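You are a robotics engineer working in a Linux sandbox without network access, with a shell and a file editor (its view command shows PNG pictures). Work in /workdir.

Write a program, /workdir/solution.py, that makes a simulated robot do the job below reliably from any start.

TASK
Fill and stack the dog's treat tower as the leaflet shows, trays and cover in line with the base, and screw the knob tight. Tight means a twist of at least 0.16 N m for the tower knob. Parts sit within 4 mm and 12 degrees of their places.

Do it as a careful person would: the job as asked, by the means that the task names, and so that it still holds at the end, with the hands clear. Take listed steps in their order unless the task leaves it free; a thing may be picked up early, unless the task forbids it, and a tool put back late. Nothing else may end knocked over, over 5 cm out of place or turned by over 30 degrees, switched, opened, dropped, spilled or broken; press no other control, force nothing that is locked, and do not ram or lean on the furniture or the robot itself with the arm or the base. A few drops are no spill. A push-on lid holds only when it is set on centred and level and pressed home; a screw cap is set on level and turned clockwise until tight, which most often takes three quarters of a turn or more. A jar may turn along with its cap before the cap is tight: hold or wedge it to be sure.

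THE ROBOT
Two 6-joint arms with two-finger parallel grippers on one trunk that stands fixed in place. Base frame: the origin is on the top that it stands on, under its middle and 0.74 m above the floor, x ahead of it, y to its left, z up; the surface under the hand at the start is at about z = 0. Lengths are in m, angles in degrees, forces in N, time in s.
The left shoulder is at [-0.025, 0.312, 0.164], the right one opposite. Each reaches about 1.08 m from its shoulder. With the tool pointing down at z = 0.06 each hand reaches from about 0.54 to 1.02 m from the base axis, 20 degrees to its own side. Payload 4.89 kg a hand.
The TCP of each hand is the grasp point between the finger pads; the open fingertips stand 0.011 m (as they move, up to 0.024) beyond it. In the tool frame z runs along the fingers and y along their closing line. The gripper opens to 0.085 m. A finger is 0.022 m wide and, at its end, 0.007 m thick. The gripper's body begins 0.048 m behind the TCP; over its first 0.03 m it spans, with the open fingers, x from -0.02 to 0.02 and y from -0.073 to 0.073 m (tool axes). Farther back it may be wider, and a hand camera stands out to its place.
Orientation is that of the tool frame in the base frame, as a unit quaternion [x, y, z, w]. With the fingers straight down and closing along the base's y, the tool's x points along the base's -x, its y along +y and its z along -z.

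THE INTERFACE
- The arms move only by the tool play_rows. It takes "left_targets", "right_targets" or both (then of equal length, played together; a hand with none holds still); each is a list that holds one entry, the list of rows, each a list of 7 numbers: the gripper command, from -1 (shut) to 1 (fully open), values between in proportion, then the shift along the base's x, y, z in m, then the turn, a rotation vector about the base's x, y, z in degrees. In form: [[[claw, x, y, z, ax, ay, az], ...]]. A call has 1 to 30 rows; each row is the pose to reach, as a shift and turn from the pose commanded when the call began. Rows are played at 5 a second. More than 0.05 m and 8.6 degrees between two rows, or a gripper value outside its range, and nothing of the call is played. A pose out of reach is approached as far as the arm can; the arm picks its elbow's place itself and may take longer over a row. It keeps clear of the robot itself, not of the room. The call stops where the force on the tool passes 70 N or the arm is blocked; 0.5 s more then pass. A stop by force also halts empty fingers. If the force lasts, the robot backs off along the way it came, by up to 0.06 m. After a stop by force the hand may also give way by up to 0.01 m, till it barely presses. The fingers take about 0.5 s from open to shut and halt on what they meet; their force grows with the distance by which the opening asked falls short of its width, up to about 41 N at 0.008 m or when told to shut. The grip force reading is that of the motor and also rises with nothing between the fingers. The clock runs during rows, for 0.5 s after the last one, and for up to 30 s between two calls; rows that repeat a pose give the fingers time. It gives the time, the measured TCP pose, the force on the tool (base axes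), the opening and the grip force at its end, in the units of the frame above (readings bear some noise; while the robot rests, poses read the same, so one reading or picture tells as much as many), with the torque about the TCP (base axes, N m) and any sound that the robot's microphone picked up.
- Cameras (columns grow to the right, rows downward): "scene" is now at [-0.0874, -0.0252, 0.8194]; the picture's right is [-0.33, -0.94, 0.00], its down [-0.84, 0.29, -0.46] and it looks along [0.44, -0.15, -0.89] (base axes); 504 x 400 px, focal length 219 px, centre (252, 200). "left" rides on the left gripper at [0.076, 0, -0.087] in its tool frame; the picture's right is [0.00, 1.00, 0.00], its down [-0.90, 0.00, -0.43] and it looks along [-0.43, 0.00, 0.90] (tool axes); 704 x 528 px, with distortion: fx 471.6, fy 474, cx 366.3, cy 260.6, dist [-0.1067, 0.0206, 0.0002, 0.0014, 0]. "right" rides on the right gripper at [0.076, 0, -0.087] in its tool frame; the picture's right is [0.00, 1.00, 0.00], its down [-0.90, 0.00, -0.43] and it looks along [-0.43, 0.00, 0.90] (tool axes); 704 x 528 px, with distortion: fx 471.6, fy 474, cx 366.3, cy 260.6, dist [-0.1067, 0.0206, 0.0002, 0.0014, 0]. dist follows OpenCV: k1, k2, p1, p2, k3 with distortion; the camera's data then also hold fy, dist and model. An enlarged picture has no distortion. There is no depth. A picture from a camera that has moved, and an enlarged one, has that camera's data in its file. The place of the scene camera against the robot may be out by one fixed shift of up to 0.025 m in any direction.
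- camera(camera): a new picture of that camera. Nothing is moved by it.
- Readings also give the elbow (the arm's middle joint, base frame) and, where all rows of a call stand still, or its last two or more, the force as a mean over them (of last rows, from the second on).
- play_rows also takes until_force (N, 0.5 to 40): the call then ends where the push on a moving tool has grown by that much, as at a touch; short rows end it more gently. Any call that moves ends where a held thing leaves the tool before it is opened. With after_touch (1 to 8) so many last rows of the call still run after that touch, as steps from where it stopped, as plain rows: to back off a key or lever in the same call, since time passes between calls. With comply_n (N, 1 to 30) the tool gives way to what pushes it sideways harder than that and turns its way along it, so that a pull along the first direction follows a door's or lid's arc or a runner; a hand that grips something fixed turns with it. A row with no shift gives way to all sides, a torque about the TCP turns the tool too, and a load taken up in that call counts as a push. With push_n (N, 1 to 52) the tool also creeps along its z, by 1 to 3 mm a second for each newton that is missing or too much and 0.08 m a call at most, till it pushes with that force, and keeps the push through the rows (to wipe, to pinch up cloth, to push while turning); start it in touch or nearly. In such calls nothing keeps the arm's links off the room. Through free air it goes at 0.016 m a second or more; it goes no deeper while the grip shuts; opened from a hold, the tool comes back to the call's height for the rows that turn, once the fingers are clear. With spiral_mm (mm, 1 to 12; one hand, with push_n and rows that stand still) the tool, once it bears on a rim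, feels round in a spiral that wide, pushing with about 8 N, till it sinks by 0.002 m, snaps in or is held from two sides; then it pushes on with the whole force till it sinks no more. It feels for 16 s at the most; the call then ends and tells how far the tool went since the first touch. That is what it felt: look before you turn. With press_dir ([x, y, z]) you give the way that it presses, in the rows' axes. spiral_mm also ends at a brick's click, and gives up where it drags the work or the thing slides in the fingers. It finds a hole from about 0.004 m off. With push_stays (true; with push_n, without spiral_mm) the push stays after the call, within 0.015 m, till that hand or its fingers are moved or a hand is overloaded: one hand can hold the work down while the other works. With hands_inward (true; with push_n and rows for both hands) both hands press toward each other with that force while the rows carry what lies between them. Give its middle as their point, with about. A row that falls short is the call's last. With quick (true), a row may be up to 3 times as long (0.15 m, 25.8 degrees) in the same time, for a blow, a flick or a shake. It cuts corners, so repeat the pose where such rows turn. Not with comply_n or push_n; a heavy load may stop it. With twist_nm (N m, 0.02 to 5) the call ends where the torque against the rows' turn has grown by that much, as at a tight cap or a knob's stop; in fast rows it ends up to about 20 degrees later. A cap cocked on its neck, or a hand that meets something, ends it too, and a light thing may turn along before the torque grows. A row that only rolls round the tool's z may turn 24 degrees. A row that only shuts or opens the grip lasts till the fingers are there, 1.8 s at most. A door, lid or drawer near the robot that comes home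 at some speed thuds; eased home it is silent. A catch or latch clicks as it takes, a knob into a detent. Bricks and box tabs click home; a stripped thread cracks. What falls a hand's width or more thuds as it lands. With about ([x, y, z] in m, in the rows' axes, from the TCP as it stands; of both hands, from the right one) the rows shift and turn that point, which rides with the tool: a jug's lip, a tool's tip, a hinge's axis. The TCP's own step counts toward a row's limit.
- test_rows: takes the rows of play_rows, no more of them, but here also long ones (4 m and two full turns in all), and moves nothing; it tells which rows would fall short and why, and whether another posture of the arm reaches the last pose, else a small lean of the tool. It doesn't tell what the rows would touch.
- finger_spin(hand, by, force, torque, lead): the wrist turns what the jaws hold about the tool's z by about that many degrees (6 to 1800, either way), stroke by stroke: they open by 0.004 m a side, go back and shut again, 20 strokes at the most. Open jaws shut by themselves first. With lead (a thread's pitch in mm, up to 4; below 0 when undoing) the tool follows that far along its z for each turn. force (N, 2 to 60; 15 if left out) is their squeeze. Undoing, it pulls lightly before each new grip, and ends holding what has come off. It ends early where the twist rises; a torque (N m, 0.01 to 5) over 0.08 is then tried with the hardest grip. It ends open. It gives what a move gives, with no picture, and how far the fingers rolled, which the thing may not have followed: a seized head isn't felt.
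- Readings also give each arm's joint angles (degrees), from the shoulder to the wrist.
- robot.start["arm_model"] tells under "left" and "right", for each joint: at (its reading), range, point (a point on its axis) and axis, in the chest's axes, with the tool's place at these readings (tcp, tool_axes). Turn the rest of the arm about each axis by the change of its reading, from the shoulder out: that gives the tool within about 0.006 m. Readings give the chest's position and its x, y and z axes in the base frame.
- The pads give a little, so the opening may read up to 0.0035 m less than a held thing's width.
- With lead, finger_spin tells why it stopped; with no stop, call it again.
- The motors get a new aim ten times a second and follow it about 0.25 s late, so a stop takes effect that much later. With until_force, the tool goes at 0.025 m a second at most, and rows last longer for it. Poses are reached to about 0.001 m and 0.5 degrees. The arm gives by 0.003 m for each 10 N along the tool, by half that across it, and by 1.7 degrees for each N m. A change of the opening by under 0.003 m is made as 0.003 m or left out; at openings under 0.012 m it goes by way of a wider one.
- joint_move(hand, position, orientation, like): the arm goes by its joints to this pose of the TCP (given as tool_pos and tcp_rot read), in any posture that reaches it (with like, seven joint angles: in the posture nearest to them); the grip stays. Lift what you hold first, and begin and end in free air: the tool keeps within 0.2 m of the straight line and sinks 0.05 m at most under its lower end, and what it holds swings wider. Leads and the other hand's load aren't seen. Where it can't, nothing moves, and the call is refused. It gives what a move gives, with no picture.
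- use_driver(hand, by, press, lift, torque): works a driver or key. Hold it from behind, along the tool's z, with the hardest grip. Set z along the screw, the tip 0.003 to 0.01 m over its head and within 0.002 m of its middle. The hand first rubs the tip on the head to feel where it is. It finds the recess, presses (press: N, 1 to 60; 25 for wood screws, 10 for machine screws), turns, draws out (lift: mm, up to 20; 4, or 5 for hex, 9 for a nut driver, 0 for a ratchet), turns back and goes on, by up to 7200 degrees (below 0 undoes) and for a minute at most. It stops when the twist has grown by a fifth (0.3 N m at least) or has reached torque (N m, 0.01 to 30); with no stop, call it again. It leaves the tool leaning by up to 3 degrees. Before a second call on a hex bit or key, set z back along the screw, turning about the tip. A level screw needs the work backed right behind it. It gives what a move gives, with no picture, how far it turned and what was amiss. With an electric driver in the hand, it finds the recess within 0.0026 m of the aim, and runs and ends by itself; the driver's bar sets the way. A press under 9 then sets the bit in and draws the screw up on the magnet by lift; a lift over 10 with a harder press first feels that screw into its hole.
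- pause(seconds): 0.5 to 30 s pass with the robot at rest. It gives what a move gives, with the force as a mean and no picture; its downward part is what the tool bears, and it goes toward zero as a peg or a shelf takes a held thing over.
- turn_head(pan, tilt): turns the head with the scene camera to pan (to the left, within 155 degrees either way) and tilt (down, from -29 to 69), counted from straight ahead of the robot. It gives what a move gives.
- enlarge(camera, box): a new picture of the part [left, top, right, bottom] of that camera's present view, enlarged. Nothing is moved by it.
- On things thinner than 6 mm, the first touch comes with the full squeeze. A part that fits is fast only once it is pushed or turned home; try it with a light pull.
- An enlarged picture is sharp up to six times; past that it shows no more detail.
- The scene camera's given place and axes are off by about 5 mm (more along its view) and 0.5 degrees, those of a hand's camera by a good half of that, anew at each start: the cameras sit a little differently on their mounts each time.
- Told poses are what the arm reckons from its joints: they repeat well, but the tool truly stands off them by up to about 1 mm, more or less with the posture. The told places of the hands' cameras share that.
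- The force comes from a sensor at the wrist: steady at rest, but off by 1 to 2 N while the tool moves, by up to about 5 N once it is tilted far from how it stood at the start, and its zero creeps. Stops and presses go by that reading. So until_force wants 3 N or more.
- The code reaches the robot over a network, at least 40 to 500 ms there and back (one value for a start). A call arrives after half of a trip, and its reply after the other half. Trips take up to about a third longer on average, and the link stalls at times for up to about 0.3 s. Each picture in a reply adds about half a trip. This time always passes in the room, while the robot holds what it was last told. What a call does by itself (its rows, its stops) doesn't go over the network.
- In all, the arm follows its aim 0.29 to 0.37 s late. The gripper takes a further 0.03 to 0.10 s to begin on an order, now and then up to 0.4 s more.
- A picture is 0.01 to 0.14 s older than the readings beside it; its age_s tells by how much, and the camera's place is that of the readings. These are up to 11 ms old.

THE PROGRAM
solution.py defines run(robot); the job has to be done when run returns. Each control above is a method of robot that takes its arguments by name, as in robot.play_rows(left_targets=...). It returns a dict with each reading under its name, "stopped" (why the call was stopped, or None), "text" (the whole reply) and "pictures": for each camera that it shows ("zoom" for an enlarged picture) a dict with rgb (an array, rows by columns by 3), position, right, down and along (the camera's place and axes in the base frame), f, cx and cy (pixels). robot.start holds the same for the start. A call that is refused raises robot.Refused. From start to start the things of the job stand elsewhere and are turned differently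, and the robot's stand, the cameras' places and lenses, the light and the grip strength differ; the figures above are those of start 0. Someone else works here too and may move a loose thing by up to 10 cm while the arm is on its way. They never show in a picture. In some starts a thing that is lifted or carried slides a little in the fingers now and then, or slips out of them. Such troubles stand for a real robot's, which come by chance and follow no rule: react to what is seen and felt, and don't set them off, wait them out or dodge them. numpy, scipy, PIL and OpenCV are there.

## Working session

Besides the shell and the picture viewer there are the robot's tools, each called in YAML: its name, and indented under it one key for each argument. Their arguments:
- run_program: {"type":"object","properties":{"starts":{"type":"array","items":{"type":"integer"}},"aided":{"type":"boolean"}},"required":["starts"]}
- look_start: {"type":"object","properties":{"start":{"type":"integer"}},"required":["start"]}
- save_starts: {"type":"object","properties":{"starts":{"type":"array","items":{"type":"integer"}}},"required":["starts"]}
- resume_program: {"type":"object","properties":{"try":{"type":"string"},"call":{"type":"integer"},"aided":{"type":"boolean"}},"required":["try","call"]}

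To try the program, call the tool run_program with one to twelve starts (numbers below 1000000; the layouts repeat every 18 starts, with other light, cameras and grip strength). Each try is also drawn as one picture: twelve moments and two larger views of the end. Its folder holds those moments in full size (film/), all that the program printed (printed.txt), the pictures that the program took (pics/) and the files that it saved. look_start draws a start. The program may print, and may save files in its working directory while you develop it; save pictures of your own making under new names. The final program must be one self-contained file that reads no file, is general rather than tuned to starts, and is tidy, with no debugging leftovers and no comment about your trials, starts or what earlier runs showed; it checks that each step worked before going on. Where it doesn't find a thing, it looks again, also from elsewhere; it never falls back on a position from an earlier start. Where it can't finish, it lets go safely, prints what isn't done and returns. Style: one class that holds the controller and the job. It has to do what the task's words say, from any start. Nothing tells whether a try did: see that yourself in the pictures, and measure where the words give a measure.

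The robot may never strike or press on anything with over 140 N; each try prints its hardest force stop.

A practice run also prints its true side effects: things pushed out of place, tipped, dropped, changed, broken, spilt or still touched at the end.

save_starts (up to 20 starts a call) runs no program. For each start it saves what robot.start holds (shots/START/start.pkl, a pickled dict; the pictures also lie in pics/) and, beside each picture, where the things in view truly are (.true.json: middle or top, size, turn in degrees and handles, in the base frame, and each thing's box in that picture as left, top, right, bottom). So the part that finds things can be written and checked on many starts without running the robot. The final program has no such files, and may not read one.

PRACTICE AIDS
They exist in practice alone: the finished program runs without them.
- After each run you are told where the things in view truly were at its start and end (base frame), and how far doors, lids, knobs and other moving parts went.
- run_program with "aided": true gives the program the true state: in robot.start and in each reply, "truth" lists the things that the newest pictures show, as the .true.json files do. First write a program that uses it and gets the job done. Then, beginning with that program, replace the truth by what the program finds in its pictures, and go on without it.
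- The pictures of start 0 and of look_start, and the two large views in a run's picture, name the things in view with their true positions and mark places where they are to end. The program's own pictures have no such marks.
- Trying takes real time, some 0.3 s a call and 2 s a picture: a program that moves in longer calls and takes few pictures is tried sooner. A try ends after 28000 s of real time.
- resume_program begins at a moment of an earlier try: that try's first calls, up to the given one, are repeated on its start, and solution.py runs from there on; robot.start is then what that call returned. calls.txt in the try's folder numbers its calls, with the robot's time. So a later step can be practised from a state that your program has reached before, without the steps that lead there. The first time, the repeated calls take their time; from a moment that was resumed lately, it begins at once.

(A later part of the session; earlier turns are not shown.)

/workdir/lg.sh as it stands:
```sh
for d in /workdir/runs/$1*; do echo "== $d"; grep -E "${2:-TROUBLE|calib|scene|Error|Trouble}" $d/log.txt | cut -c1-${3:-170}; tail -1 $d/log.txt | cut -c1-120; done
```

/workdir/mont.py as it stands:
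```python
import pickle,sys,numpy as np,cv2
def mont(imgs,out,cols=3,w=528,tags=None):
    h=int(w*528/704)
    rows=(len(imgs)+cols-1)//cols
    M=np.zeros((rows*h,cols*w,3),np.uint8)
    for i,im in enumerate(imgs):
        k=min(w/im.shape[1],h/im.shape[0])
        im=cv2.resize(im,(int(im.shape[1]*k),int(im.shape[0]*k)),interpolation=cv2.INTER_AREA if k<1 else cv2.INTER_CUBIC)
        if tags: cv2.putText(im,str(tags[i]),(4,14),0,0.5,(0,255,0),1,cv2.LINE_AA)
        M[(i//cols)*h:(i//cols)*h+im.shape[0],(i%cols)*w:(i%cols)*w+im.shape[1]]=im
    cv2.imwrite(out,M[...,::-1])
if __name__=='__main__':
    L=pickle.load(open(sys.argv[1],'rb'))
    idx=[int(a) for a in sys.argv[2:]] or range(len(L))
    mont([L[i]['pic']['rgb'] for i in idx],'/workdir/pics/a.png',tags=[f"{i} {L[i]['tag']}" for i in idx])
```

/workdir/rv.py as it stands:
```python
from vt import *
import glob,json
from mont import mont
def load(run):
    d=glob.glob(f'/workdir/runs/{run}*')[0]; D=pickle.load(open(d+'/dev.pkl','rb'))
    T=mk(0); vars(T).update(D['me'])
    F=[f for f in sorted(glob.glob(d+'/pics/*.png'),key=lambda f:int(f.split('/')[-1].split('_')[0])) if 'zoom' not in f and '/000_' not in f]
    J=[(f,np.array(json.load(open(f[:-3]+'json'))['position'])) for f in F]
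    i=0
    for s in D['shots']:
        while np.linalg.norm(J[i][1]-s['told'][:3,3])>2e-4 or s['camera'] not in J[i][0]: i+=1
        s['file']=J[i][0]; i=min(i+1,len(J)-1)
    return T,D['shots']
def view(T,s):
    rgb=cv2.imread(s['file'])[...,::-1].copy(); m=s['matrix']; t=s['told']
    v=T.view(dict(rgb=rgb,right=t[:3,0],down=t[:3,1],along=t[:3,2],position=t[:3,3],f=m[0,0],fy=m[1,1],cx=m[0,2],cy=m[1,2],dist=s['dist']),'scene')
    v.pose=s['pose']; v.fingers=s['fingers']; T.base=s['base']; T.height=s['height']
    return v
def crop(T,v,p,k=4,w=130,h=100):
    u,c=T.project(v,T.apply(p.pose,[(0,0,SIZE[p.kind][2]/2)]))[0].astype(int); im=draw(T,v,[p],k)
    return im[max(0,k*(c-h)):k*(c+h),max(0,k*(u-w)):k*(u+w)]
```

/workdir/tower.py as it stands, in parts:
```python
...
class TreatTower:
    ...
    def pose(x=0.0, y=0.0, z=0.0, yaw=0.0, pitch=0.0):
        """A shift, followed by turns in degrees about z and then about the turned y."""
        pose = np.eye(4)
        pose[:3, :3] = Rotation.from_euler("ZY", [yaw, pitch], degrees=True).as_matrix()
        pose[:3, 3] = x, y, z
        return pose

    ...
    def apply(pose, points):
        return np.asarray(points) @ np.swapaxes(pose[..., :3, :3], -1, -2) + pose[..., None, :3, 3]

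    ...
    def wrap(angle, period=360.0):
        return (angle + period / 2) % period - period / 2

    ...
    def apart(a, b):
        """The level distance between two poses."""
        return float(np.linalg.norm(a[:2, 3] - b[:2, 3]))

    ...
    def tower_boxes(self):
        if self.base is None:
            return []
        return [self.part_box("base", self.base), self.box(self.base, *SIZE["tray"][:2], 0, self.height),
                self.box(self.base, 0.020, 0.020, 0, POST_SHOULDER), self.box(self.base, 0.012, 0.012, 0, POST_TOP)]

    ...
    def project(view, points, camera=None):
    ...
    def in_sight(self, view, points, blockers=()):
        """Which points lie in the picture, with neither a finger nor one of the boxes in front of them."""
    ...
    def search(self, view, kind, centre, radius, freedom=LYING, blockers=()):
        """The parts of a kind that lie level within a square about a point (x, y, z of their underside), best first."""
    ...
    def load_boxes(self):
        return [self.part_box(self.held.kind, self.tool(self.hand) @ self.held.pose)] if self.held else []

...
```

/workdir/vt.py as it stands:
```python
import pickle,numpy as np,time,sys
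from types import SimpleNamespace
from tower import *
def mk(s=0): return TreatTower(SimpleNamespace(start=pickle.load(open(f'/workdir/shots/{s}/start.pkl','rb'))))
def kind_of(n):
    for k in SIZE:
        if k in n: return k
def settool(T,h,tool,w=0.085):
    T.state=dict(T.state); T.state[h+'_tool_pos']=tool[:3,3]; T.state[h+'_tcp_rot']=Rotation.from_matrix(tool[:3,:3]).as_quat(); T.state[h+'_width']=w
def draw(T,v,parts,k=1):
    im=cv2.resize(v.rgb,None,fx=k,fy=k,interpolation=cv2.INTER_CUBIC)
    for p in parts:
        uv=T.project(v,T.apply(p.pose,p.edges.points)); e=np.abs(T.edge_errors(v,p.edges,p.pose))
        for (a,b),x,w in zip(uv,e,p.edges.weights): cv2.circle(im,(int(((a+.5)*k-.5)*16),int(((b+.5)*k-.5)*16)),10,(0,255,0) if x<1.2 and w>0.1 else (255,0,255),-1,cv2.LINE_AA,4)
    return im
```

run_program:
  starts: [0,5,9,11]
  aided: true

```text
start 0: the program ran to its end; ended at 1304 s after 544 calls; force stops 0; side effects: none; picture: runs/020_start0/film.png
truly, at the start (base frame, m): tower base middle [0.237, -0.122, 0.077], turned 38.0 degrees; blue swing tray middle [0.336, -0.509, 0.012], turned -95.0 degrees; beige bone treat middle [0.495, -0.429, 0.008], turned 167.0 degrees; beige bone treat middle [0.438, -0.026, 0.008], turned -168.0 degrees; yellow swing tray middle [0.195, 0.089, 0.012], turned 164.0 degrees; red bone treat middle [0.279, -0.29, 0.008], turned -108.0 degrees; red bone treat middle [0.599, -0.484, 0.008], turned -99.0 degrees; green bone treat middle [0.503, -0.504, 0.008], turned -29.0 degrees; green bone treat middle [0.428, -0.662, 0.008], turned 93.0 degrees; teal swing tray middle [0.355, 0.148, 0.012], turned -93.0 degrees; brown bone treat middle [0.491, -0.122, 0.008], turned -142.0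 degrees; brown bone treat middle [0.503, -0.288, 0.008], turned 66.0 degrees; orange tower cover middle [0.451, 0.17, 0.006], turned -96.0 degrees; thick washer middle [0.521, -0.053, 0.005], turned -7.0 degrees; tower knob middle [0.417, -0.196, 0.014], turned -111.0 degrees; leaflet middle [0.683, -0.11, 0.133], turned -91.0 degrees
truly, at the end (base frame, m): tower base middle [0.236, -0.121, 0.077], turned 37.0 degrees; blue swing tray middle [0.237, -0.121, 0.036], turned -143.0 degrees; yellow swing tray middle [0.236, -0.121, 0.059], turned -142.0 degrees; purple swing tray middle [0.237, -0.121, 0.082], turned -142.0 degrees; teal swing tray middle [0.237, -0.121, 0.105], turned -146.0 degrees; orange tower cover middle [0.237, -0.121, 0.122], turned -143.0 degrees; thick washer middle [0.237, -0.121, 0.133], turned 0.0 degrees; tower knob middle [0.236, -0.121, 0.153], turned -98.0 degrees

start 5: the program ran to its end; ended at 986 s after 432 calls; force stops 0; side effects: none; picture: runs/020_start5/film.png
truly, at the start (base frame, m): tower base middle [0.258, 0.083, 0.077], turned -91.0 degrees; blue swing tray middle [0.309, -0.239, 0.012], turned -95.0 degrees; beige bone treat middle [0.577, -0.191, 0.008], turned 97.0 degrees; beige bone treat middle [0.456, -0.2, 0.008], turned 44.0 degrees; yellow swing tray middle [0.029, 0.23, 0.012], turned -22.0 degrees; red bone treat middle [0.529, -0.298, 0.008], turned -84.0 degrees; red bone treat middle [0.435, -0.273, 0.008], turned 4.0 degrees; purple swing tray middle [0.216, -0.164, 0.012], turned -90.0 degrees; green bone treat middle [0.049, -0.103, 0.008], turned -164.0 degrees; green bone treat middle [0.144, -0.049, 0.008], turned 99.0 degrees; teal swing tray middle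 [0.3, 0.424, 0.012], turned -99.0 degrees; brown bone treat middle [0.425, -0.338, 0.008], turned 51.0 degrees; brown bone treat middle [0.418, 0.127, 0.008], turned -58.0 degrees; orange tower cover middle [0.507, 0.437, 0.006], turned 148.0 degrees; thick washer middle [0.327, 0.267, 0.005], turned 69.0 degrees; tower knob middle [0.139, 0.085, 0.014], turned -101.0 degrees
truly, at the end (base frame, m): tower base middle [0.257, 0.084, 0.077], turned -91.0 degrees; blue swing tray middle [0.257, 0.083, 0.036], turned -91.0 degrees; yellow swing tray middle [0.258, 0.084, 0.059], turned -91.0 degrees; purple swing tray middle [0.258, 0.083, 0.082], turned -92.0 degrees; teal swing tray middle [0.257, 0.083, 0.105], turned -91.0 degrees; orange tower cover middle [0.258, 0.084, 0.122], turned 89.0 degrees; thick washer middle [0.258, 0.083, 0.133], turned 70.0 degrees; tower knob middle [0.257, 0.084, 0.153], turned -89.0 degrees

start 9: the program ran to its end; ended at 1031 s after 419 calls; force stops 0; side effects: none; picture: runs/020_start9/film.png
truly, at the start (base frame, m): tower base middle [0.296, 0.036, 0.077], turned -82.0 degrees; blue swing tray middle [0.353, -0.215, 0.012], turned 98.0 degrees; beige bone treat middle [0.447, -0.407, 0.008], turned -153.0 degrees; beige bone treat middle [0.135, -0.123, 0.008], turned 91.0 degrees; yellow swing tray middle [0.12, 0.021, 0.012], turned 88.0 degrees; red bone treat middle [0.256, -0.42, 0.008], turned -102.0 degrees; purple swing tray middle [0.262, -0.239, 0.012], turned -90.0 degrees; green bone treat middle [0.44, -0.342, 0.008], turned 131.0 degrees; green bone treat middle [0.445, 0.182, 0.008], turned 1.0 degrees; teal swing tray middle [0.283, 0.26, 0.012], turned 4.0 degrees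; brown bone treat middle [0.606, -0.17, 0.008], turned -11.0 degrees; brown bone treat middle [0.515, -0.181, 0.008], turned 150.0 degrees; orange tower cover middle [0.439, 0.334, 0.006], turned -87.0 degrees; thick washer middle [0.14, 0.332, 0.005], turned -2.0 degrees; tower knob middle [0.429, -0.029, 0.014], turned -107.0 degrees; leaflet middle [0.637, 0.138, 0.133], turned -100.0 degrees
truly, at the end (base frame, m): tower base middle [0.295, 0.038, 0.077], turned -82.0 degrees; blue swing tray middle [0.295, 0.038, 0.036], turned 98.0 degrees; yellow swing tray middle [0.295, 0.038, 0.059], turned 98.0 degrees; purple swing tray middle [0.296, 0.038, 0.082], turned -82.0 degrees; teal swing tray middle [0.295, 0.038, 0.105], turned -82.0 degrees; orange tower cover middle [0.295, 0.038, 0.122], turned -82.0 degrees; thick washer middle [0.295, 0.038, 0.133], turned -13.0 degrees; tower knob middle [0.295, 0.038, 0.153], turned -128.0 degrees

start 11: the program ran to its end; ended at 893 s after 373 calls; force stops 0; side effects: none; picture: runs/020_start11/film.png
truly, at the start (base frame, m): tower base middle [0.185, 0.103, 0.077], turned -180.0 degrees; blue swing tray middle [0.382, -0.204, 0.012], turned -85.0 degrees; beige bone treat middle [0.65, -0.225, 0.008], turned -117.0 degrees; beige bone treat middle [0.441, 0.249, 0.008], turned 70.0 degrees; yellow swing tray middle [0.19, 0.298, 0.012], turned -166.0 degrees; red bone treat middle [0.472, -0.198, 0.008], turned -166.0 degrees; red bone treat middle [0.411, -0.383, 0.008], turned 19.0 degrees; purple swing tray middle [0.268, -0.254, 0.012], turned -89.0 degrees; green bone treat middle [0.115, -0.26, 0.008], turned 159.0 degrees; green bone treat middle [0.491, -0.063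, 0.008], turned 83.0 degrees; teal swing tray middle [0.356, 0.333, 0.012], turned -87.0 degrees; brown bone treat middle [0.663, -0.311, 0.008], turned 120.0 degrees; brown bone treat middle [0.236, -0.051, 0.008], turned -131.0 degrees; orange tower cover middle [0.511, 0.42, 0.006], turned -155.0 degrees; thick washer middle [0.3, -0.007, 0.005], turned 168.0 degrees; tower knob middle [0.419, -0.049, 0.014], turned -139.0 degrees
truly, at the end (base frame, m): tower base middle [0.183, 0.104, 0.077], turned -180.0 degrees; blue swing tray middle [0.184, 0.104, 0.036], turned 1.0 degrees; yellow swing tray middle [0.183, 0.104, 0.059], turned -179.0 degrees; purple swing tray middle [0.184, 0.104, 0.082], turned 1.0 degrees; teal swing tray middle [0.183, 0.103, 0.105], turned -180.0 degrees; orange tower cover middle [0.183, 0.103, 0.122], turned -180.0 degrees; thick washer middle [0.183, 0.103, 0.133], turned 168.0 degrees; tower knob middle [0.183, 0.104, 0.153], turned -134.0 degrees
```

```bash
cd /workdir; sh lg.sh 02
```

```text
== /workdir/runs/020_start0
40 76s c20 calib left 8 [-1.9 -2.1 -1.3] [-0.3 -0.  -0. ] 0.47
59 120s c24 calib right 8 [-1.2  0.1  2.3] [ 0.  -0.4  0.2] 0.55
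59 120s c24 scene [-9.9 -2.3 -9. ]
93 194s c57 TROUBLE the blue tray didn't seat on the stack 45.10 [286.  -86.1 163.5]
251 531s c96 TROUBLE the purple tray is not where it was seen 59.20 [ 204.1 -390.5   76.6]
370 780s c130 TROUBLE the teal tray is not as it was put 22.70 [ 181.5 -167.4  158.8]
432 909s c162 TROUBLE the teal tray is not as it was put 22.70 [294.2 -77.7 159.1]
543 1296s c195 placed knob [ 0.3  1.  -0.1] -46.68 | err [ 1.6  0.  -1.1] -0.1
== /workdir/runs/020_start11
35 63s c19 calib left 6 [ 2.5  0.1 -3. ] [ 0.1 -0.1 -0.2] 0.35
49 98s c22 calib right 6 [-1.4 -4.3  3.8] [-0.2 -0.1 -0.2] 0.44
49 98s c22 scene [ -3.6   0.9 -15.1]
372 888s c76 placed knob [-0.8  1.2  0.4] 0.85 | err [ 0.2 -1.3 -0.6] 0.0
== /workdir/runs/020_start5
38 72s c20 calib left 8 [-2.3 -0.1 -4.7] [-0.   0.  -0.1] 0.50
57 116s c24 calib right 8 [-0.3  0.   1.9] [0.  0.3 0.3] 0.45
57 116s c24 scene [ -6.2  -9.2 -15.1]
57 116s c24 TROUBLE the right hand has no clear way 85.10 [173.7  62.7 190.4]
94 178s c42 calib left 8 [-2.5 -0.2 -4.9] [-0.   0.1 -0.2] 0.54
113 222s c45 calib right 8 [-0.6  0.2  1.9] [0.1 0.4 0.3] 0.37
113 222s c45 scene [ -6.3  -9.4 -14.8]
431 980s c98 placed knob [0.4 0.7 0.8] -87.88 | err [ 1.  -0.9 -0.2] 0.3
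== /workdir/runs/020_start9
39 75s c20 calib left 8 [1.9 2.  3.2] [ 0.1  0.2 -0. ] 0.52
58 120s c23 calib right 8 [-1.3 -1.4 -2.9] [ 0.2 -0.3  0.1] 0.39
58 120s c23 scene [ 15.2  -5.6 -13.4]
348 708s c75 TROUBLE the white washer didn't come up 31.20 [145.6 322.6  46.6]
418 1025s c105 placed knob [1.  1.4 1.2] -90.73 | err [0.  0.5 0.2] 0.2
```

```bash
cd /workdir
L=runs/020_start0/log.txt; grep -v loose $L | cut -c1-150 | sed -n '/SNAP blue/,/SNAP beige/p'; echo; grep -v loose $L | cut -c1-150 | sed -n '/SNAP purple/,/^27[0-9] /p'; echo;  grep -v loose $L | cut -c1-150 | sed -n '/SNAP teal/,/SNAP orange/p' | grep -vE " seen| lower  "
```

```text
76 128s c55 SNAP blue tray
76 128s c55 plan blue tray ('right', 0.054, 32.0, 0.02, 0.016)
78 169s c56 seen [1.8 0.9 0. ] -0.32 | err [ 0.2  0.3 -0.4] -0.4
80 171s c56 seen [-0.1  0.5  0. ] -0.04 | err [-0.3  0.3 -0.4] -0.5
81 174s c56 lower  [ 0.7 -0.1 -0.6] [-1.3, -1.2, -0.1]
82 174s c56 seen [0.  0.1 0.1] 0.01 | err [-0.4  0.3 -0.3] -0.5
83 177s c56 grip 45.10 40.30
85 179s c56 hold 0.63 28 [ 0.9  1.  -1.5] [0.  8.7 0.3] | err [-0.1 -1.7 -1.5] 0.8
87 185s c57 base [ 0.7 -0.5 -0. ] 0.05 | err [ 2.3  0.6 -0.5] -0.1
90 189s c57 hold 0.73 28 [ 2.3  0.5 -0. ] [-0.1 -4.8 -0.1] | err [-0.2  1.3 -2. ] 0.7
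92 191s c57 hold 0.75 1 [-0.1 -0.4 -0.2] [0.  0.1 0. ] | err [ 0.3  0.5 -2.1] 0.8
93 194s c57 lower stopped in row 12  [ -2.   -0.4 109.2] [-4.2, -0.4, -2.5]
93 194s c57 TROUBLE the blue tray didn't seat on the stack 45.10 [286.  -86.1 163.5]
98 214s c57 lower  [ 0.3 -0.6  0.4] [-0.8, -0.6, 1.9]
119 263s c87 plan blue tray ('left', -0.054, -16.0, 0.02, 0.015)
123 278s c88 seen [-1.3 -0.9  0. ] 0.04 | err [ 0.5  0.1 -0.5] 0.1
125 280s c88 seen [0.3 0.2 0.1] -0.02 | err [ 0.6 -0.2 -0.4] 0.1
126 283s c88 lower  [ 0.2 -0.2  0.1] [0.8, -0.3, -0.2]
127 283s c88 seen [ 0.  -0.   0.1] -0.03 | err [ 0.6 -0.2 -0.3] 0.0
128 286s c88 grip 45.10 39.60
130 288s c88 hold 0.87 1 [-0.5  0.   0.3] [-0.1 -0.2 -0.7] | err [1.1 0.6 0.3] -0.2
132 292s c88 base [-1.9  0.2  0. ] 0.36 | err [ 0.7 -0.4 -0.5] 0.3
135 296s c88 hold 0.87 1 [-0.1  0.3  0. ] [-0.1 -0.2 -0.6] | err [ 0.3 -1.1 -0.2] -0.0
137 307s c88 lower  [-0.2 -0.   2.5] [0.3, 0.2, 5.9]
140 311s c89 placed tray [ 0.5 -0.4  0. ] -0.21 | err [ 0.3 -0.4 -0.5] 0.1
140 311s c89 SNAP beige treat

247 516s c95 SNAP purple tray
247 516s c95 plan purple tray ('left', -0.054, -24.0, 0.001, 0.016)
251 531s c96 TROUBLE the purple tray is not where it was seen 59.20 [ 204.1 -390.5   76.6]
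274 582s c123 plan purple tray ('left', 0.054, 24.0, 0.016, 0.016)

336 709s c127 SNAP teal tray
336 709s c128 plan teal tray ('left', -0.054, 0.0, 0.02, 0.016)
344 729s c128 grip 45.10 40.30
346 731s c128 hold 0.77 1 [0.2 0.3 0.7] [-0.  -0.1 -0.3] | err [ 0.5 -0.5  0.9] 0.1
348 738s c129 base [ 0.7 -0.1  0. ] -2.42 | err [ 2.3  0.8 -0.5] -2.5
351 742s c129 hold 0.79 1 [-0.5  0.1  0.6] [ 0.  -0.  -0.4] | err [0.8 0.1 0.5] 0.2
355 752s c129 placed tray [-1.3  0.4  0. ] -0.26 | err [ 1.  -0.6 -0.5] 0.3
355 752s c129 SNAP brown treat
355 752s c129 plan brown treat ('left', -0.014, 0.0, 0.02, 0.016)
363 768s c130 grip 22.70 24.00
365 770s c130 hold 0.80 1 [ 1.2 -0.4 -0.5] [-0.  -1.2  0.5] | err [ 1.4  0.9 -0.4] 0.6
367 776s c130 base [-1.3 -0.  -0. ] 3.04 | err [ 1.3 -0.  -0.5] 0.6
370 780s c130 hold 0.76 1 [ 0.9 -0.6 -0.4] [-0.  -0.7 -0.3] | err [ 1.4  0.5 -0.4] -0.7
370 780s c130 TROUBLE the teal tray is not as it was put 22.70 [ 181.5 -167.4  158.8]
397 853s c159 placed tray [0.2 0.3 0.1] -3.36 | err [ 1.3 -0.7 -0.4] 0.2
399 855s c160 plan brown treat ('left', 0.014, 0.0, 0.02, 0.016)
406 867s c160 grip 22.70 23.90
408 869s c160 hold 0.90 1 [ 0.1  0.7 -0.6] [ 0.  -1.4 -0.3] | err [-0.1 -1.1 -0.8] 0.5
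410 874s c161 base [-0.1  0.2 -0. ] 0.35 | err [ 1.1  0.1 -0.5] 0.9
413 879s c161 hold 0.92 1 [ 0.   0.7 -0.2] [-0.  -0.7 -0.1] | err [-0.4 -0.5 -0.8] 0.1
413 879s c161 placed tray [-0.   0.2  0. ] -3.23 | err [ 1.  -0.8 -0.5] 0.7
418 886s c161 placed treat [-0.3  2.4  0. ] -3.71 | err [ 0.2 -0.6  0. ] 0.2
418 886s c161 SNAP brown treat
418 886s c161 plan brown treat ('left', -0.014, 0.0, 0.02, 0.016)
425 899s c162 grip 22.70 24.60
427 901s c162 hold 0.76 1 [ 0.3  0.8 -0.5] [-0.   0.1 -1. ] | err [ 0.4 -0.8  0.1] 0.0
429 904s c162 base [-0.7 -0.1 -0. ] -0.53 | err [ 0.7 -0.4 -0.5] 0.4
432 909s c162 hold 0.78 1 [ 0.3  0.4 -0.8] [ 0.   0.4 -0.4] | err [-0.7 -1.  -0.5] 0.6
432 909s c162 TROUBLE the teal tray is not as it was put 22.70 [294.2 -77.7 159.1]
437 929s c162 lower stopped in row 24  [-0.2 -0.5  2.5] [1.1, -0.3, 0.7]
459 979s c189 placed tray [0.9 0.3 0. ] -3.17 | err [ 1.2 -0.6 -0.5] 0.2
461 980s c190 plan brown treat ('left', -0.014, 0.0, 0.02, 0.016)
468 995s c190 grip 22.70 24.50
470 997s c190 hold 0.80 1 [ 0.5 -0.6  0.1] [-0.  -0.9  0.1] | err [0.2 0.6 0.4] 0.7
472 1002s c190 base [ 0.3  0.1 -0. ] -0.02 | err [ 0.8 -0.2 -0.5] 0.4
475 1006s c190 hold 0.78 1 [ 1.2 -0.6  0.1] [ 0.  -0.7 -0.6] | err [ 1.2 -0.2  0.6] -0.4
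475 1006s c191 placed tray [0.7 0.3 0. ] -3.14 | err [ 1.2 -0.5 -0.5] 0.2
480 1013s c191 placed treat [-0.4 -3.5  0. ] -3.45 | err [ 1.2 -0.2  0. ] -0.1
480 1013s c191 SNAP orange cover
```

```bash
cd /workdir && L=runs/020_start9/log.txt; cut -c1-150 $L | sed -n '/SNAP white/,/SNAP red knob/p'; for s in 0 5 9 11; do grep "placed treat" runs/020_start$s/log.txt | sed -E 's/.*treat (\[[^]]*\]) (-?[0-9.]+).*/\1 \2/' | tr '\n' ' '; echo; done; grep -h " hold " runs/020*/log.txt | awk '{print $5,$6}' | sort | uniq -c | sort -k2 -n | head -12
```

```text
339 691s c74 SNAP white washer
339 691s c75 plan white washer ('left', 0.0, -32.0, 0.019, 0.011)
342 700s c75 seen [1.4 1.6 0. ] -0.29 | err [0.6 0.5 0. ] -0.1
344 702s c75 seen [0.4 0.2 0. ] 0.14 | err [0.2 0.8 0. ] -0.0
345 705s c75 lower  [-0.   0.2  0.5] [0.8, -0.9, 0.6]
346 705s c75 seen [-0.4 -0.1  0. ] 0.04 | err [0.5 0.5 0. ] 0.0
347 706s c75 grip 37.20 18.70
348 708s c75 TROUBLE the white washer didn't come up 31.20 [145.6 322.6  46.6]
369 722s c103   loose washer white 0.93 1.00 True | err [2.3 0.5 0. ] 0.3
369 722s c103   loose knob red 0.90 1.00 True | err [ 0.1 -1.8  0. ] -0.6
369 722s c103   loose treat beige 0.60 1.00 False | err [411.4 601.2 -97. ] -7.6
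371 759s c103 plan white washer ('left', 0.0, -32.0, 0.008, 0.011)
374 769s c104 seen [1.4 1.9 0. ] 0.10 | err [-0.   0.7  0. ] 0.4
376 771s c104 seen [ 0.1 -0.1  0. ] -0.47 | err [0.  0.9 0. ] -0.1
377 774s c104 lower  [ 0.2 -0.4 -0.3] [0.7, -1.9, 1.3]
378 774s c104 seen [ 0.2  0.1 -0. ] 0.01 | err [-0.2  1.1  0. ] -0.1
379 776s c104 grip 37.20 18.60
381 777s c104 hold 0.82 1 [-0.1 -0.9  1.2] [-0. -0.  0.] | err [ 0.6 -0.2  0.3] 0.0
383 784s c104 base [ 0.2 -0.7  0. ] 0.36 | err [ 1.1  1.9 -0.5] -0.2
386 788s c104 hold 0.89 1 [ 0.2 -0.4  1. ] [ 0.  -0.1 -0. ] | err [ 0.3 -0.5  0.8] -0.2
387 792s c104 lower  [-0.8 -1.2  1.8] [-3.9, -4.5, 5.2]
390 796s c104 placed washer [-0.5  0.3  0. ] 0.12 | err [0.8 0.3 0. ] -0.0
390 796s c104 SNAP red knob
[-1.2 -0.3 -0. ] -1.62 [ 2.3 -0.5 -0. ] -0.40 [-1.8 -0.3 -0. ] -0.11 [-4.   0.7 -0. ] 0.61 [-0.1  0.9 -0. ] -0.30 [0. 3. 0.] 1.19 [-0.3  2.4  0. ] -3.71 [-0.4 -3.5  0. ] -3.45 
[-1.8 -0.1 -0. ] -0.60 [ 2.6  0.7 -0. ] 0.94 [-0.9 -0.2 -0. ] -3.28 [ 1.1  0.1 -0. ] -2.40 [-2.9  1.  -0. ] -0.72 [-1.9  0.3 -0. ] 0.38 [-0.1  0.4  0. ] -0.82 [-2.4  0.  -0. ] -1.51 
[-1.4  0.2 -0. ] 0.12 [ 1.6  1.  -0. ] -1.18 [-1.2 -1.  -0. ] 0.47 [ 1.1 -0.  -0. ] -0.17 [ 2.2 -1.7 -0. ] 0.32 [ 2.8 -0.4 -0. ] 0.06 [0.9 0.8 0. ] -0.50 [-0.6  1.  -0. ] -0.93 
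[-0.2 -0.9  0. ] -4.86 [ 2.8 -0.4 -0. ] -0.59 [-2.4  0.5 -0. ] 0.48 [ 2.6  1.4 -0. ] -1.24 [-0.4 -0.  -0. ] 0.48 [-0.  -0.1 -0. ] -0.47 [ 1.8 -2.  -0. ] -0.34 [-0.8 -1.2  0. ] -1.33 
      1 0.63 28
      2 0.66 1
      1 0.71 1
      2 0.72 1
      1 0.73 28
      2 0.73 1
      3 0.74 1
      2 0.75 1
      5 0.76 1
      5 0.77 1
      4 0.78 1
      4 0.79 1
```

```bash
cd /workdir && cat > sh1.py <<'E'
import sys
from rv import *
run=sys.argv[1]; T,S=load(run); ims=[];lab=[]
for n in map(int,sys.argv[2:]):
    s=[s for s in S if s['n']==n][0]; v=view(T,s)
    ps=[SimpleNamespace(kind='base',pose=s['base'])] if s['base'] is not None else []
    im=v.rgb.copy()
    if s['held']:
        h=s['held']; ps.append(SimpleNamespace(kind=h['kind'],pose=s['tool']@h['pose']))
        if s['truth']:
            c=ps[-1].pose[:3,3]; ts=[t for t in s['truth'] if h['kind'] in t['name']]
            if ts: t=min(ts,key=lambda t:np.linalg.norm(c-t['centre'])); print(n,t['name'],t['centre'],t['yaw'],'tilt',t['tilt'],t['foot_top_z'])
    for p in ps:
        P=T.apply(p.pose,T.outlines[p.kind].points[T.outlines[p.kind].facing<=0]); 
        for u in T.project(v,P)[T.in_sight(v,P)]: cv2.circle(im,tuple(int(round(x)) for x in u),1,(0,255,0),-1)
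    ims.append(im); lab.append(str(n))
cols=2 if len(ims)<=4 else 3
mont(ims,'/workdir/pics/a.png',cols,1400//cols,lab)
E
python sh1.py 020_start0 85 90 92 251 348 370; grep -h " grip " runs/020_start9/log.txt | awk '{printf "%s/%s ", $5,$6}'; echo; grep -h " grip " runs/020_start5/log.txt | awk '{printf "%s/%s ", $5,$6}'; echo; grep -h " grip " runs/020_start11/log.txt | awk '{printf "%s/%s ", $5,$6}'
```

```text
85 blue swing tray [0.335, -0.504, 0.056] -96.0 tilt 0 [0.044, 0.067]
90 blue swing tray [0.24, -0.121, 0.174] -143.0 tilt 8 [0.148, 0.2]
92 blue swing tray [0.239, -0.122, 0.175] -143.0 tilt 4 [0.156, 0.193]
348 teal swing tray [0.339, -0.271, 0.189] -143.0 tilt 0 [0.177, 0.201]
370 brown bone treat [0.192, -0.159, 0.136] -141.0 tilt 0 [0.128, 0.144]
45.20/23.20 23.20/14.50 23.20/14.30 45.20/23.40 23.20/14.70 23.20/14.30 45.20/21.40 23.20/14.20 23.20/14.30 45.20/23.00 23.20/14.40 23.20/14.30 45.20/23.50 37.20/18.70 37.20/18.60 41.60/18.90 
45.20/24.60 22.80/23.80 22.80/23.50 45.20/24.80 22.80/23.70 22.80/23.50 45.20/24.90 22.80/23.10 22.80/23.50 45.20/24.70 22.80/23.20 22.80/23.80 45.20/24.50 37.20/23.90 41.40/24.30 
45.20/32.80 22.80/22.40 22.80/22.90 45.20/33.30 23.10/21.90 22.80/22.40 45.20/33.20 22.80/22.20 22.80/22.40 45.20/33.30 23.10/22.80 22.80/22.40 45.20/30.20 37.30/23.00 41.60/29.70 
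```

View /workdir/pics/a.png

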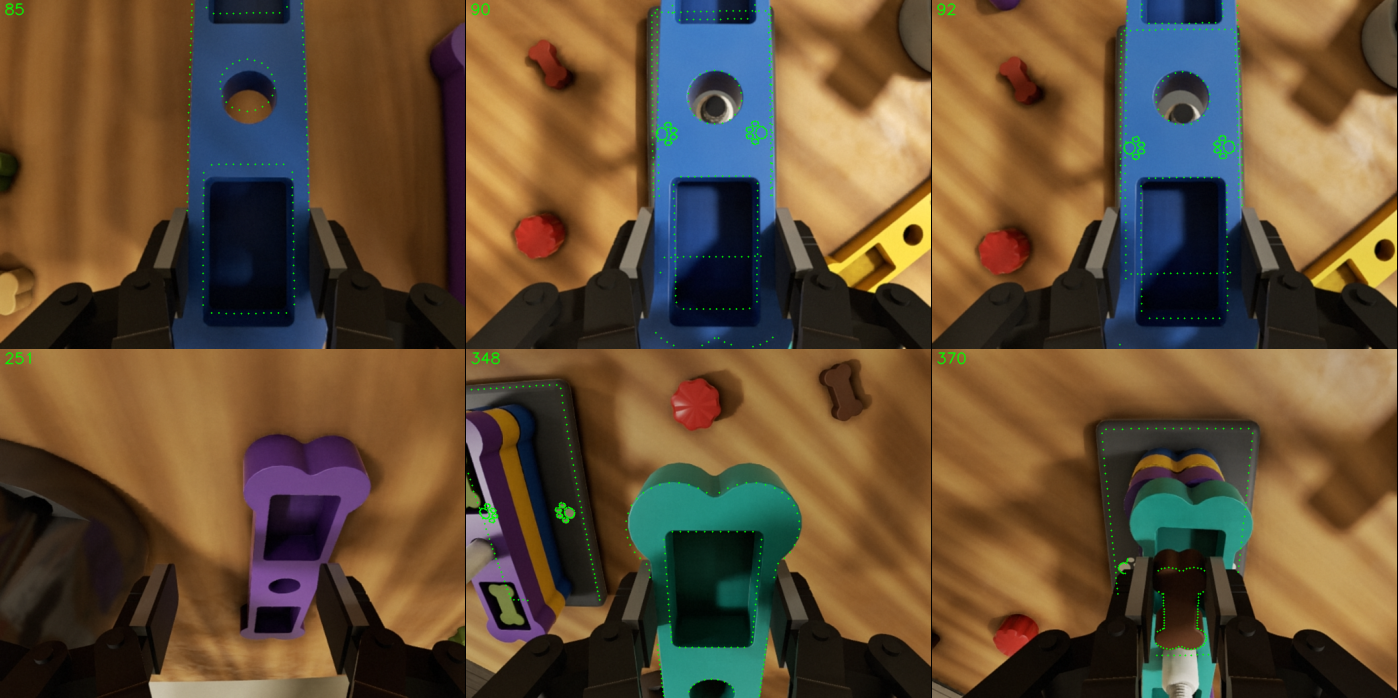

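```bash
cd /workdir && grep "loose" runs/020_start0/log.txt | grep -E "purple|False" | cut -c1-150; python - <<'E'
from rv import *
T,S=load('020_start0')
np.set_printoptions(precision=1,suppress=True)
for s in S:
    t=[t for t in s['truth'] or [] if 'purple' in t['name']]
    if t and s['n']<280: print(s['n'],t[0]['centre'][:2],t[0]['yaw'],end='; ')
print()
g=lambda n:[s for s in S if s['n']==n][0]
s=g(85); v=view(T,s); P=s['tool']@s['held']['pose']
f=T.fit(v,'tray',P,0.003,IN_HAND); d=np.linalg.inv(P)@f.pose; print(f.score,d[:3,3]*1e3,Rotation.from_matrix(d[:3,:3]).as_rotvec(degrees=True),v.noise)
a=draw(T,v,[f],2)[0:900,400:1100]
s=g(348); v=view(T,s); T.held=SimpleNamespace(**s['held']); T.tool=lambda h:s['tool']; T.height=s['height']
B=T.tower_boxes()[1:]+T.load_boxes()
for p in T.search(v,'base',T.base[:3,3],0.03,LYING,B)+[T.fit(v,'base',T.base,0.003,LYING,B)]:
    d=np.linalg.inv(T.base)@p.pose; print(round(p.score,2),round(p.share,2),d[:3,3]*1e3,T.yaw(d))
b=draw(T,v,[p],2)[0:900,0:700]
cv2.imwrite('pics/a.png',np.hstack([a,b])[...,::-1])
E
```

```text
76 128s c55   loose tray purple 0.87 1.00 True | err [ 0.7 -0.1 -0.5] -0.1
76 128s c55   loose treat beige 0.62 0.50 False | err [87.3 -8.5  0. ] 6.7
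117 225s c87   loose tray purple 0.86 1.00 True | err [ 0.7 -0.1 -0.5] -0.1
117 225s c87   loose treat brown 0.67 0.44 False | err [-152.1  129.1    0. ] 39.7
117 225s c87   loose treat beige 0.62 0.50 False | err [87.4 -8.5  0. ] 6.8
272 544s c123   loose tray purple 0.96 1.00 True | err [ 1.4 -0.6 -0.5] -0.5
272 544s c123   loose treat beige 0.62 0.50 False | err [87.4 -8.5  0. ] 6.8
395 814s c159   loose cover orange 0.63 0.81 False | err [ 120.1 -169.7    0. ] 4.9
395 814s c159   loose treat beige 0.61 0.50 False | err [87.4 -8.5  0. ] 6.7
457 942s c189   loose treat beige 0.59 0.49 False | err [87.5 -7.4 -0. ] 7.1
8 [0.196, -0.453] -97.0; 26 [0.196, -0.453] -97.0; 28 [0.196, -0.453] -97.0; 30 [0.196, -0.453] -97.0; 32 [0.196, -0.453] -97.0; 34 [0.196, -0.453] -97.0; 36 [0.196, -0.453] -97.0; 38 [0.196, -0.453] -97.0; 40 [0.196, -0.453] -97.0; 45 [0.196, -0.453] -97.0; 47 [0.196, -0.453] -97.0; 49 [0.196, -0.453] -97.0; 51 [0.196, -0.453] -97.0; 53 [0.196, -0.453] -97.0; 55 [0.196, -0.453] -97.0; 57 [0.196, -0.453] -97.0; 59 [0.196, -0.453] -97.0; 61 [0.196, -0.453] -97.0; 78 [0.196, -0.453] -97.0; 80 [0.196, -0.453] -97.0; 82 [0.196, -0.453] -97.0; 85 [0.196, -0.453] -97.0; 87 [0.196, -0.453] -97.0; 90 [0.196, -0.453] -97.0; 92 [0.196, -0.453] -97.0; 94 [0.196, -0.453] -97.0; 102 [0.196, -0.453] -97.0; 119 [0.196, -0.453] -97.0; 123 [0.196, -0.453] -97.0; 125 [0.196, -0.453] -97.0; 127 [0.196, -0.453] -97.0; 130 [0.196, -0.453] -97.0; 132 [0.196, -0.453] -97.0; 135 [0.196, -0.453] -97.0; 140 [0.196, -0.453] -97.0; 144 [0.196, -0.453] -97.0; 146 [0.196, -0.453] -97.0; 148 [0.196, -0.453] -97.0; 151 [0.196, -0.453] -97.0; 153 [0.196, -0.453] -97.0; 156 [0.196, -0.453] -97.0; 158 [0.196, -0.453] -97.0; 163 [0.196, -0.453] -97.0; 167 [0.196, -0.453] -97.0; 169 [0.196, -0.453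] -97.0; 171 [0.196, -0.453] -97.0; 174 [0.196, -0.453] -97.0; 176 [0.196, -0.453] -97.0; 179 [0.196, -0.453] -97.0; 184 [0.196, -0.453] -97.0; 186 [0.196, -0.453] -97.0; 188 [0.196, -0.453] -97.0; 190 [0.196, -0.453] -97.0; 193 [0.196, -0.453] -97.0; 195 [0.196, -0.453] -97.0; 198 [0.196, -0.453] -97.0; 203 [0.196, -0.453] -97.0; 208 [0.196, -0.453] -97.0; 210 [0.196, -0.453] -97.0; 212 [0.196, -0.453] -97.0; 215 [0.196, -0.453] -97.0; 218 [0.196, -0.453] -97.0; 221 [0.196, -0.453] -97.0; 223 [0.196, -0.453] -97.0; 228 [0.196, -0.453] -97.0; 230 [0.196, -0.453] -97.0; 232 [0.196, -0.453] -97.0; 234 [0.196, -0.453] -97.0; 237 [0.196, -0.453] -97.0; 239 [0.196, -0.453] -97.0; 242 [0.196, -0.453] -97.0; 247 [0.196, -0.453] -97.0; 251 [0.22, -0.471] -98.0; 252 [0.22, -0.471] -98.0; 257 [0.22, -0.471] -98.0; 274 [0.22, -0.471] -98.0; 277 [0.22, -0.471] -98.0; 279 [0.22, -0.471] -98.0; 
0.6102736682170324 [-1.3  0.7 -0.3] [-0.   0.6 -0.5] 0.011863844
1.0 0.49 [ 0.7 -0.1  0. ] -2.421237886692713
1.0 0.49 [-0.9 -0.1  0. ] -0.18478389574402618
```

View /workdir/pics/a.png

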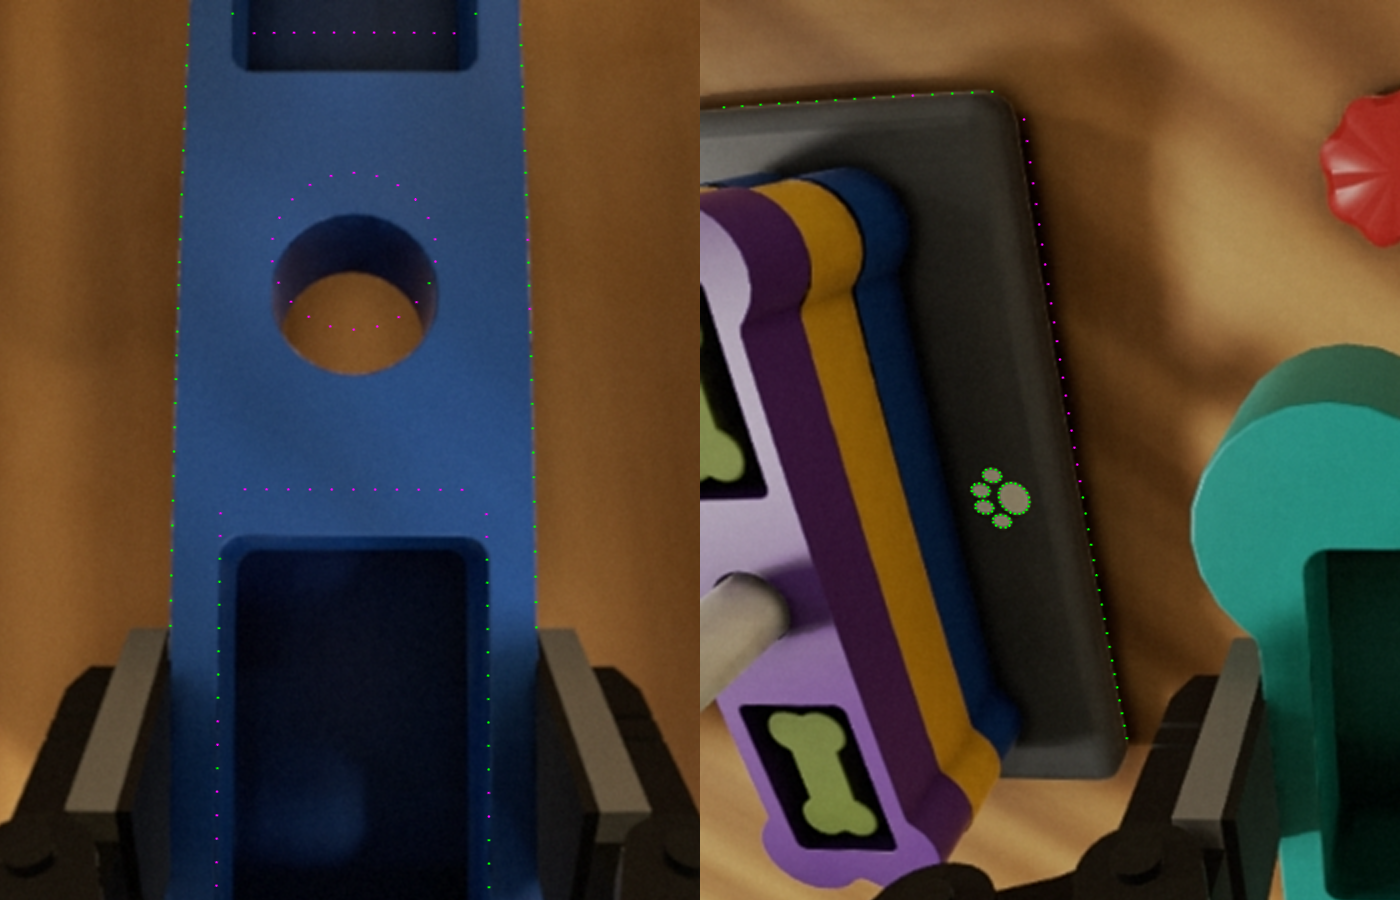

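```bash
cd /workdir && cat > tl.py <<'E'
import pickle,glob,sys,numpy as np
sys.path.insert(0,'/workdir')
from tower import *
np.set_printoptions(precision=1,suppress=True,linewidth=200)
T=TreatTower; rows=[]
for d in sum((glob.glob(f'/workdir/runs/{r}*/dev.pkl') for r in sys.argv[1:]),[]):
  S=pickle.load(open(d,'rb'))['shots']
  for i,s in enumerate(S[:-1]):
    if s['held'] and s['held']['kind']=='treat' and S[i+1]['held'] is None and T.apart(S[i+1]['tool'],s['tool'])<0.02:
        tool=s['tool']; h=s['held']; P=tool@h['pose']; c=T.apply(P,[(0,0,.008)])[0]
        try:
            t=min([t for t in s['truth'] if 'treat' in t['name']],key=lambda t:np.linalg.norm(c-t['centre']))
            u=min([t for t in S[i+1]['truth'] if 'treat' in t['name']],key=lambda t:np.linalg.norm(c-t['centre']))
            tr=max([t for t in S[i+1]['truth'] if 'tray' in t['name']],key=lambda t:t['centre'][2])
        except ValueError: continue
        pk=min([np.array(tr['centre'])+k*.058*np.array([np.cos(np.radians(tr['yaw'])),np.sin(np.radians(tr['yaw'])),0]) for k in(1,-1)],key=lambda p:np.linalg.norm(p-u['centre']))
        R=P[:3,:3]; G=np.linalg.inv(h['pose']); tip=T.apply(G,[(0,0,.024)])[0]; sg=np.sign(tip[0]); lean=np.degrees(np.arcsin(G[0,2]))
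        mv=S[i+1]['tool'][:3,3]-tool[:3,3]
        rows.append([tip[0]*1e3,lean,sg*((t['centre']-c)@R)[0]*1e3,sg*((np.array(u['centre'])-t['centre']-mv)@R)[0]*1e3,sg*((u['centre']-pk)@R)[0]*1e3,((u['centre']-pk)@R)[1]*1e3,T.wrap(u['yaw']-tr['yaw'],180)])
rows=np.array(rows); print('grip lean | inhand err, drop shift, final x (toward grip end), final y, yaw'); 
if len(rows)<40: print(rows[np.lexsort((rows[:,1],rows[:,0]))])
print(len(rows),rows.mean(0),rows.std(0),'dist pct',np.percentile(np.hypot(rows[:,4],rows[:,5]),[50,90,97,100]))
E
python tl.py 020
```

```text
Traceback (most recent call last):
  File "/workdir/tl.py", line 9, in <module>
    if s['held'] and s['held']['kind']=='treat' and S[i+1]['held'] is None and T.apart(S[i+1]['tool'],s['tool'])<0.02:
                                                                               ~~~~~~~^^^^^^^^^^^^^^^^^^^^^^^^^^
  File "/workdir/tower.py", line 125, in apart
    return float(np.linalg.norm(a[:2, 3] - b[:2, 3]))
                                ~^^^^^^^
TypeError: 'NoneType' object is not subscriptable
```

```bash
cd /workdir && sed -i "s/S\[i+1\]\['held'\] is None and T.apart/S[i+1]['held'] is None and S[i+1]['tool'] is not None and T.apart/" tl.py && python tl.py 020
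```

```text
grip lean | inhand err, drop shift, final x (toward grip end), final y, yaw
[[-15.5  -0.9   1.8   0.6   2.    0.    1. ]
 [-15.2   7.4   2.    0.4   1.8  -0.2  -1. ]
 [-15.1  -0.9   1.2   2.3   2.5   0.4   0. ]
 [-14.9  -0.7  -0.7   1.    1.5   0.3   0. ]
 [-14.5  -0.7   1.8   1.1   1.6  -1.6   0. ]
 [-14.   -8.    2.1   1.7   4.    0.9   1. ]
 [-14.   -0.    0.2   0.1   1.3   1.1   0. ]
 [-14.   -0.   -0.2   2.3   1.4   1.1   0. ]
 [-14.   -0.    0.2   1.    1.6   0.1   0. ]
 [-14.   -0.    0.5   1.4   3.   -1.   -1. ]
 [-14.   -0.    1.5   1.1   3.   -0.   -1. ]
 [-14.   -0.    0.6   1.8   1.    0.   -1. ]
 [-14.   -0.   -0.6   1.6   1.   -0.   -3. ]
 [-14.   -0.    1.1   2.5   2.    1.    1. ]
 [-14.   -0.   -1.1   0.5   1.   -1.   -1. ]
 [-14.   -0.    1.    1.3   2.   -0.   -2. ]
 [-14.   -0.    1.1   0.9   1.2   1.6  -1. ]
 [-14.   -0.    1.3   0.7   1.3   1.7   0. ]
 [-14.   -0.   -0.3   1.9   1.2  -0.7   0. ]
 [-14.    8.    0.9   2.8   2.5   0.4   0. ]
 [-14.    8.   -0.3   1.    0.7  -0.8  -1. ]
 [-14.    8.   -0.8   1.7   1.   -1.   -5. ]
 [-14.    8.   -0.1   2.5   3.    1.   -1. ]
 [-14.    8.   -0.    1.6   1.   -1.    0. ]
 [-14.    8.    1.1  -0.1   1.   -0.   -1. ]
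 [-14.    8.    1.3   0.8   4.   -0.1   1. ]
 [-14.    8.   -0.8   3.5   1.8  -0.2   0. ]
 [-13.9  16.   -0.6   1.6   1.   -0.    1. ]
 [-13.9  24.    0.1   0.1   0.7  -0.8   0. ]
 [-13.9  32.    2.9   1.4   3.   -0.1   0. ]
 [ 14.   -8.   -0.7   1.9   1.    0.   -3. ]
 [ 14.   -0.   -0.7   1.1  -0.1   2.3   0. ]]
32 [-12.4   3.9   0.5   1.4   1.7   0.1  -0.5] [6.8 8.  1.  0.8 1.  0.9 1.3] dist pct [1.8 3.1 4.  4.1]
```

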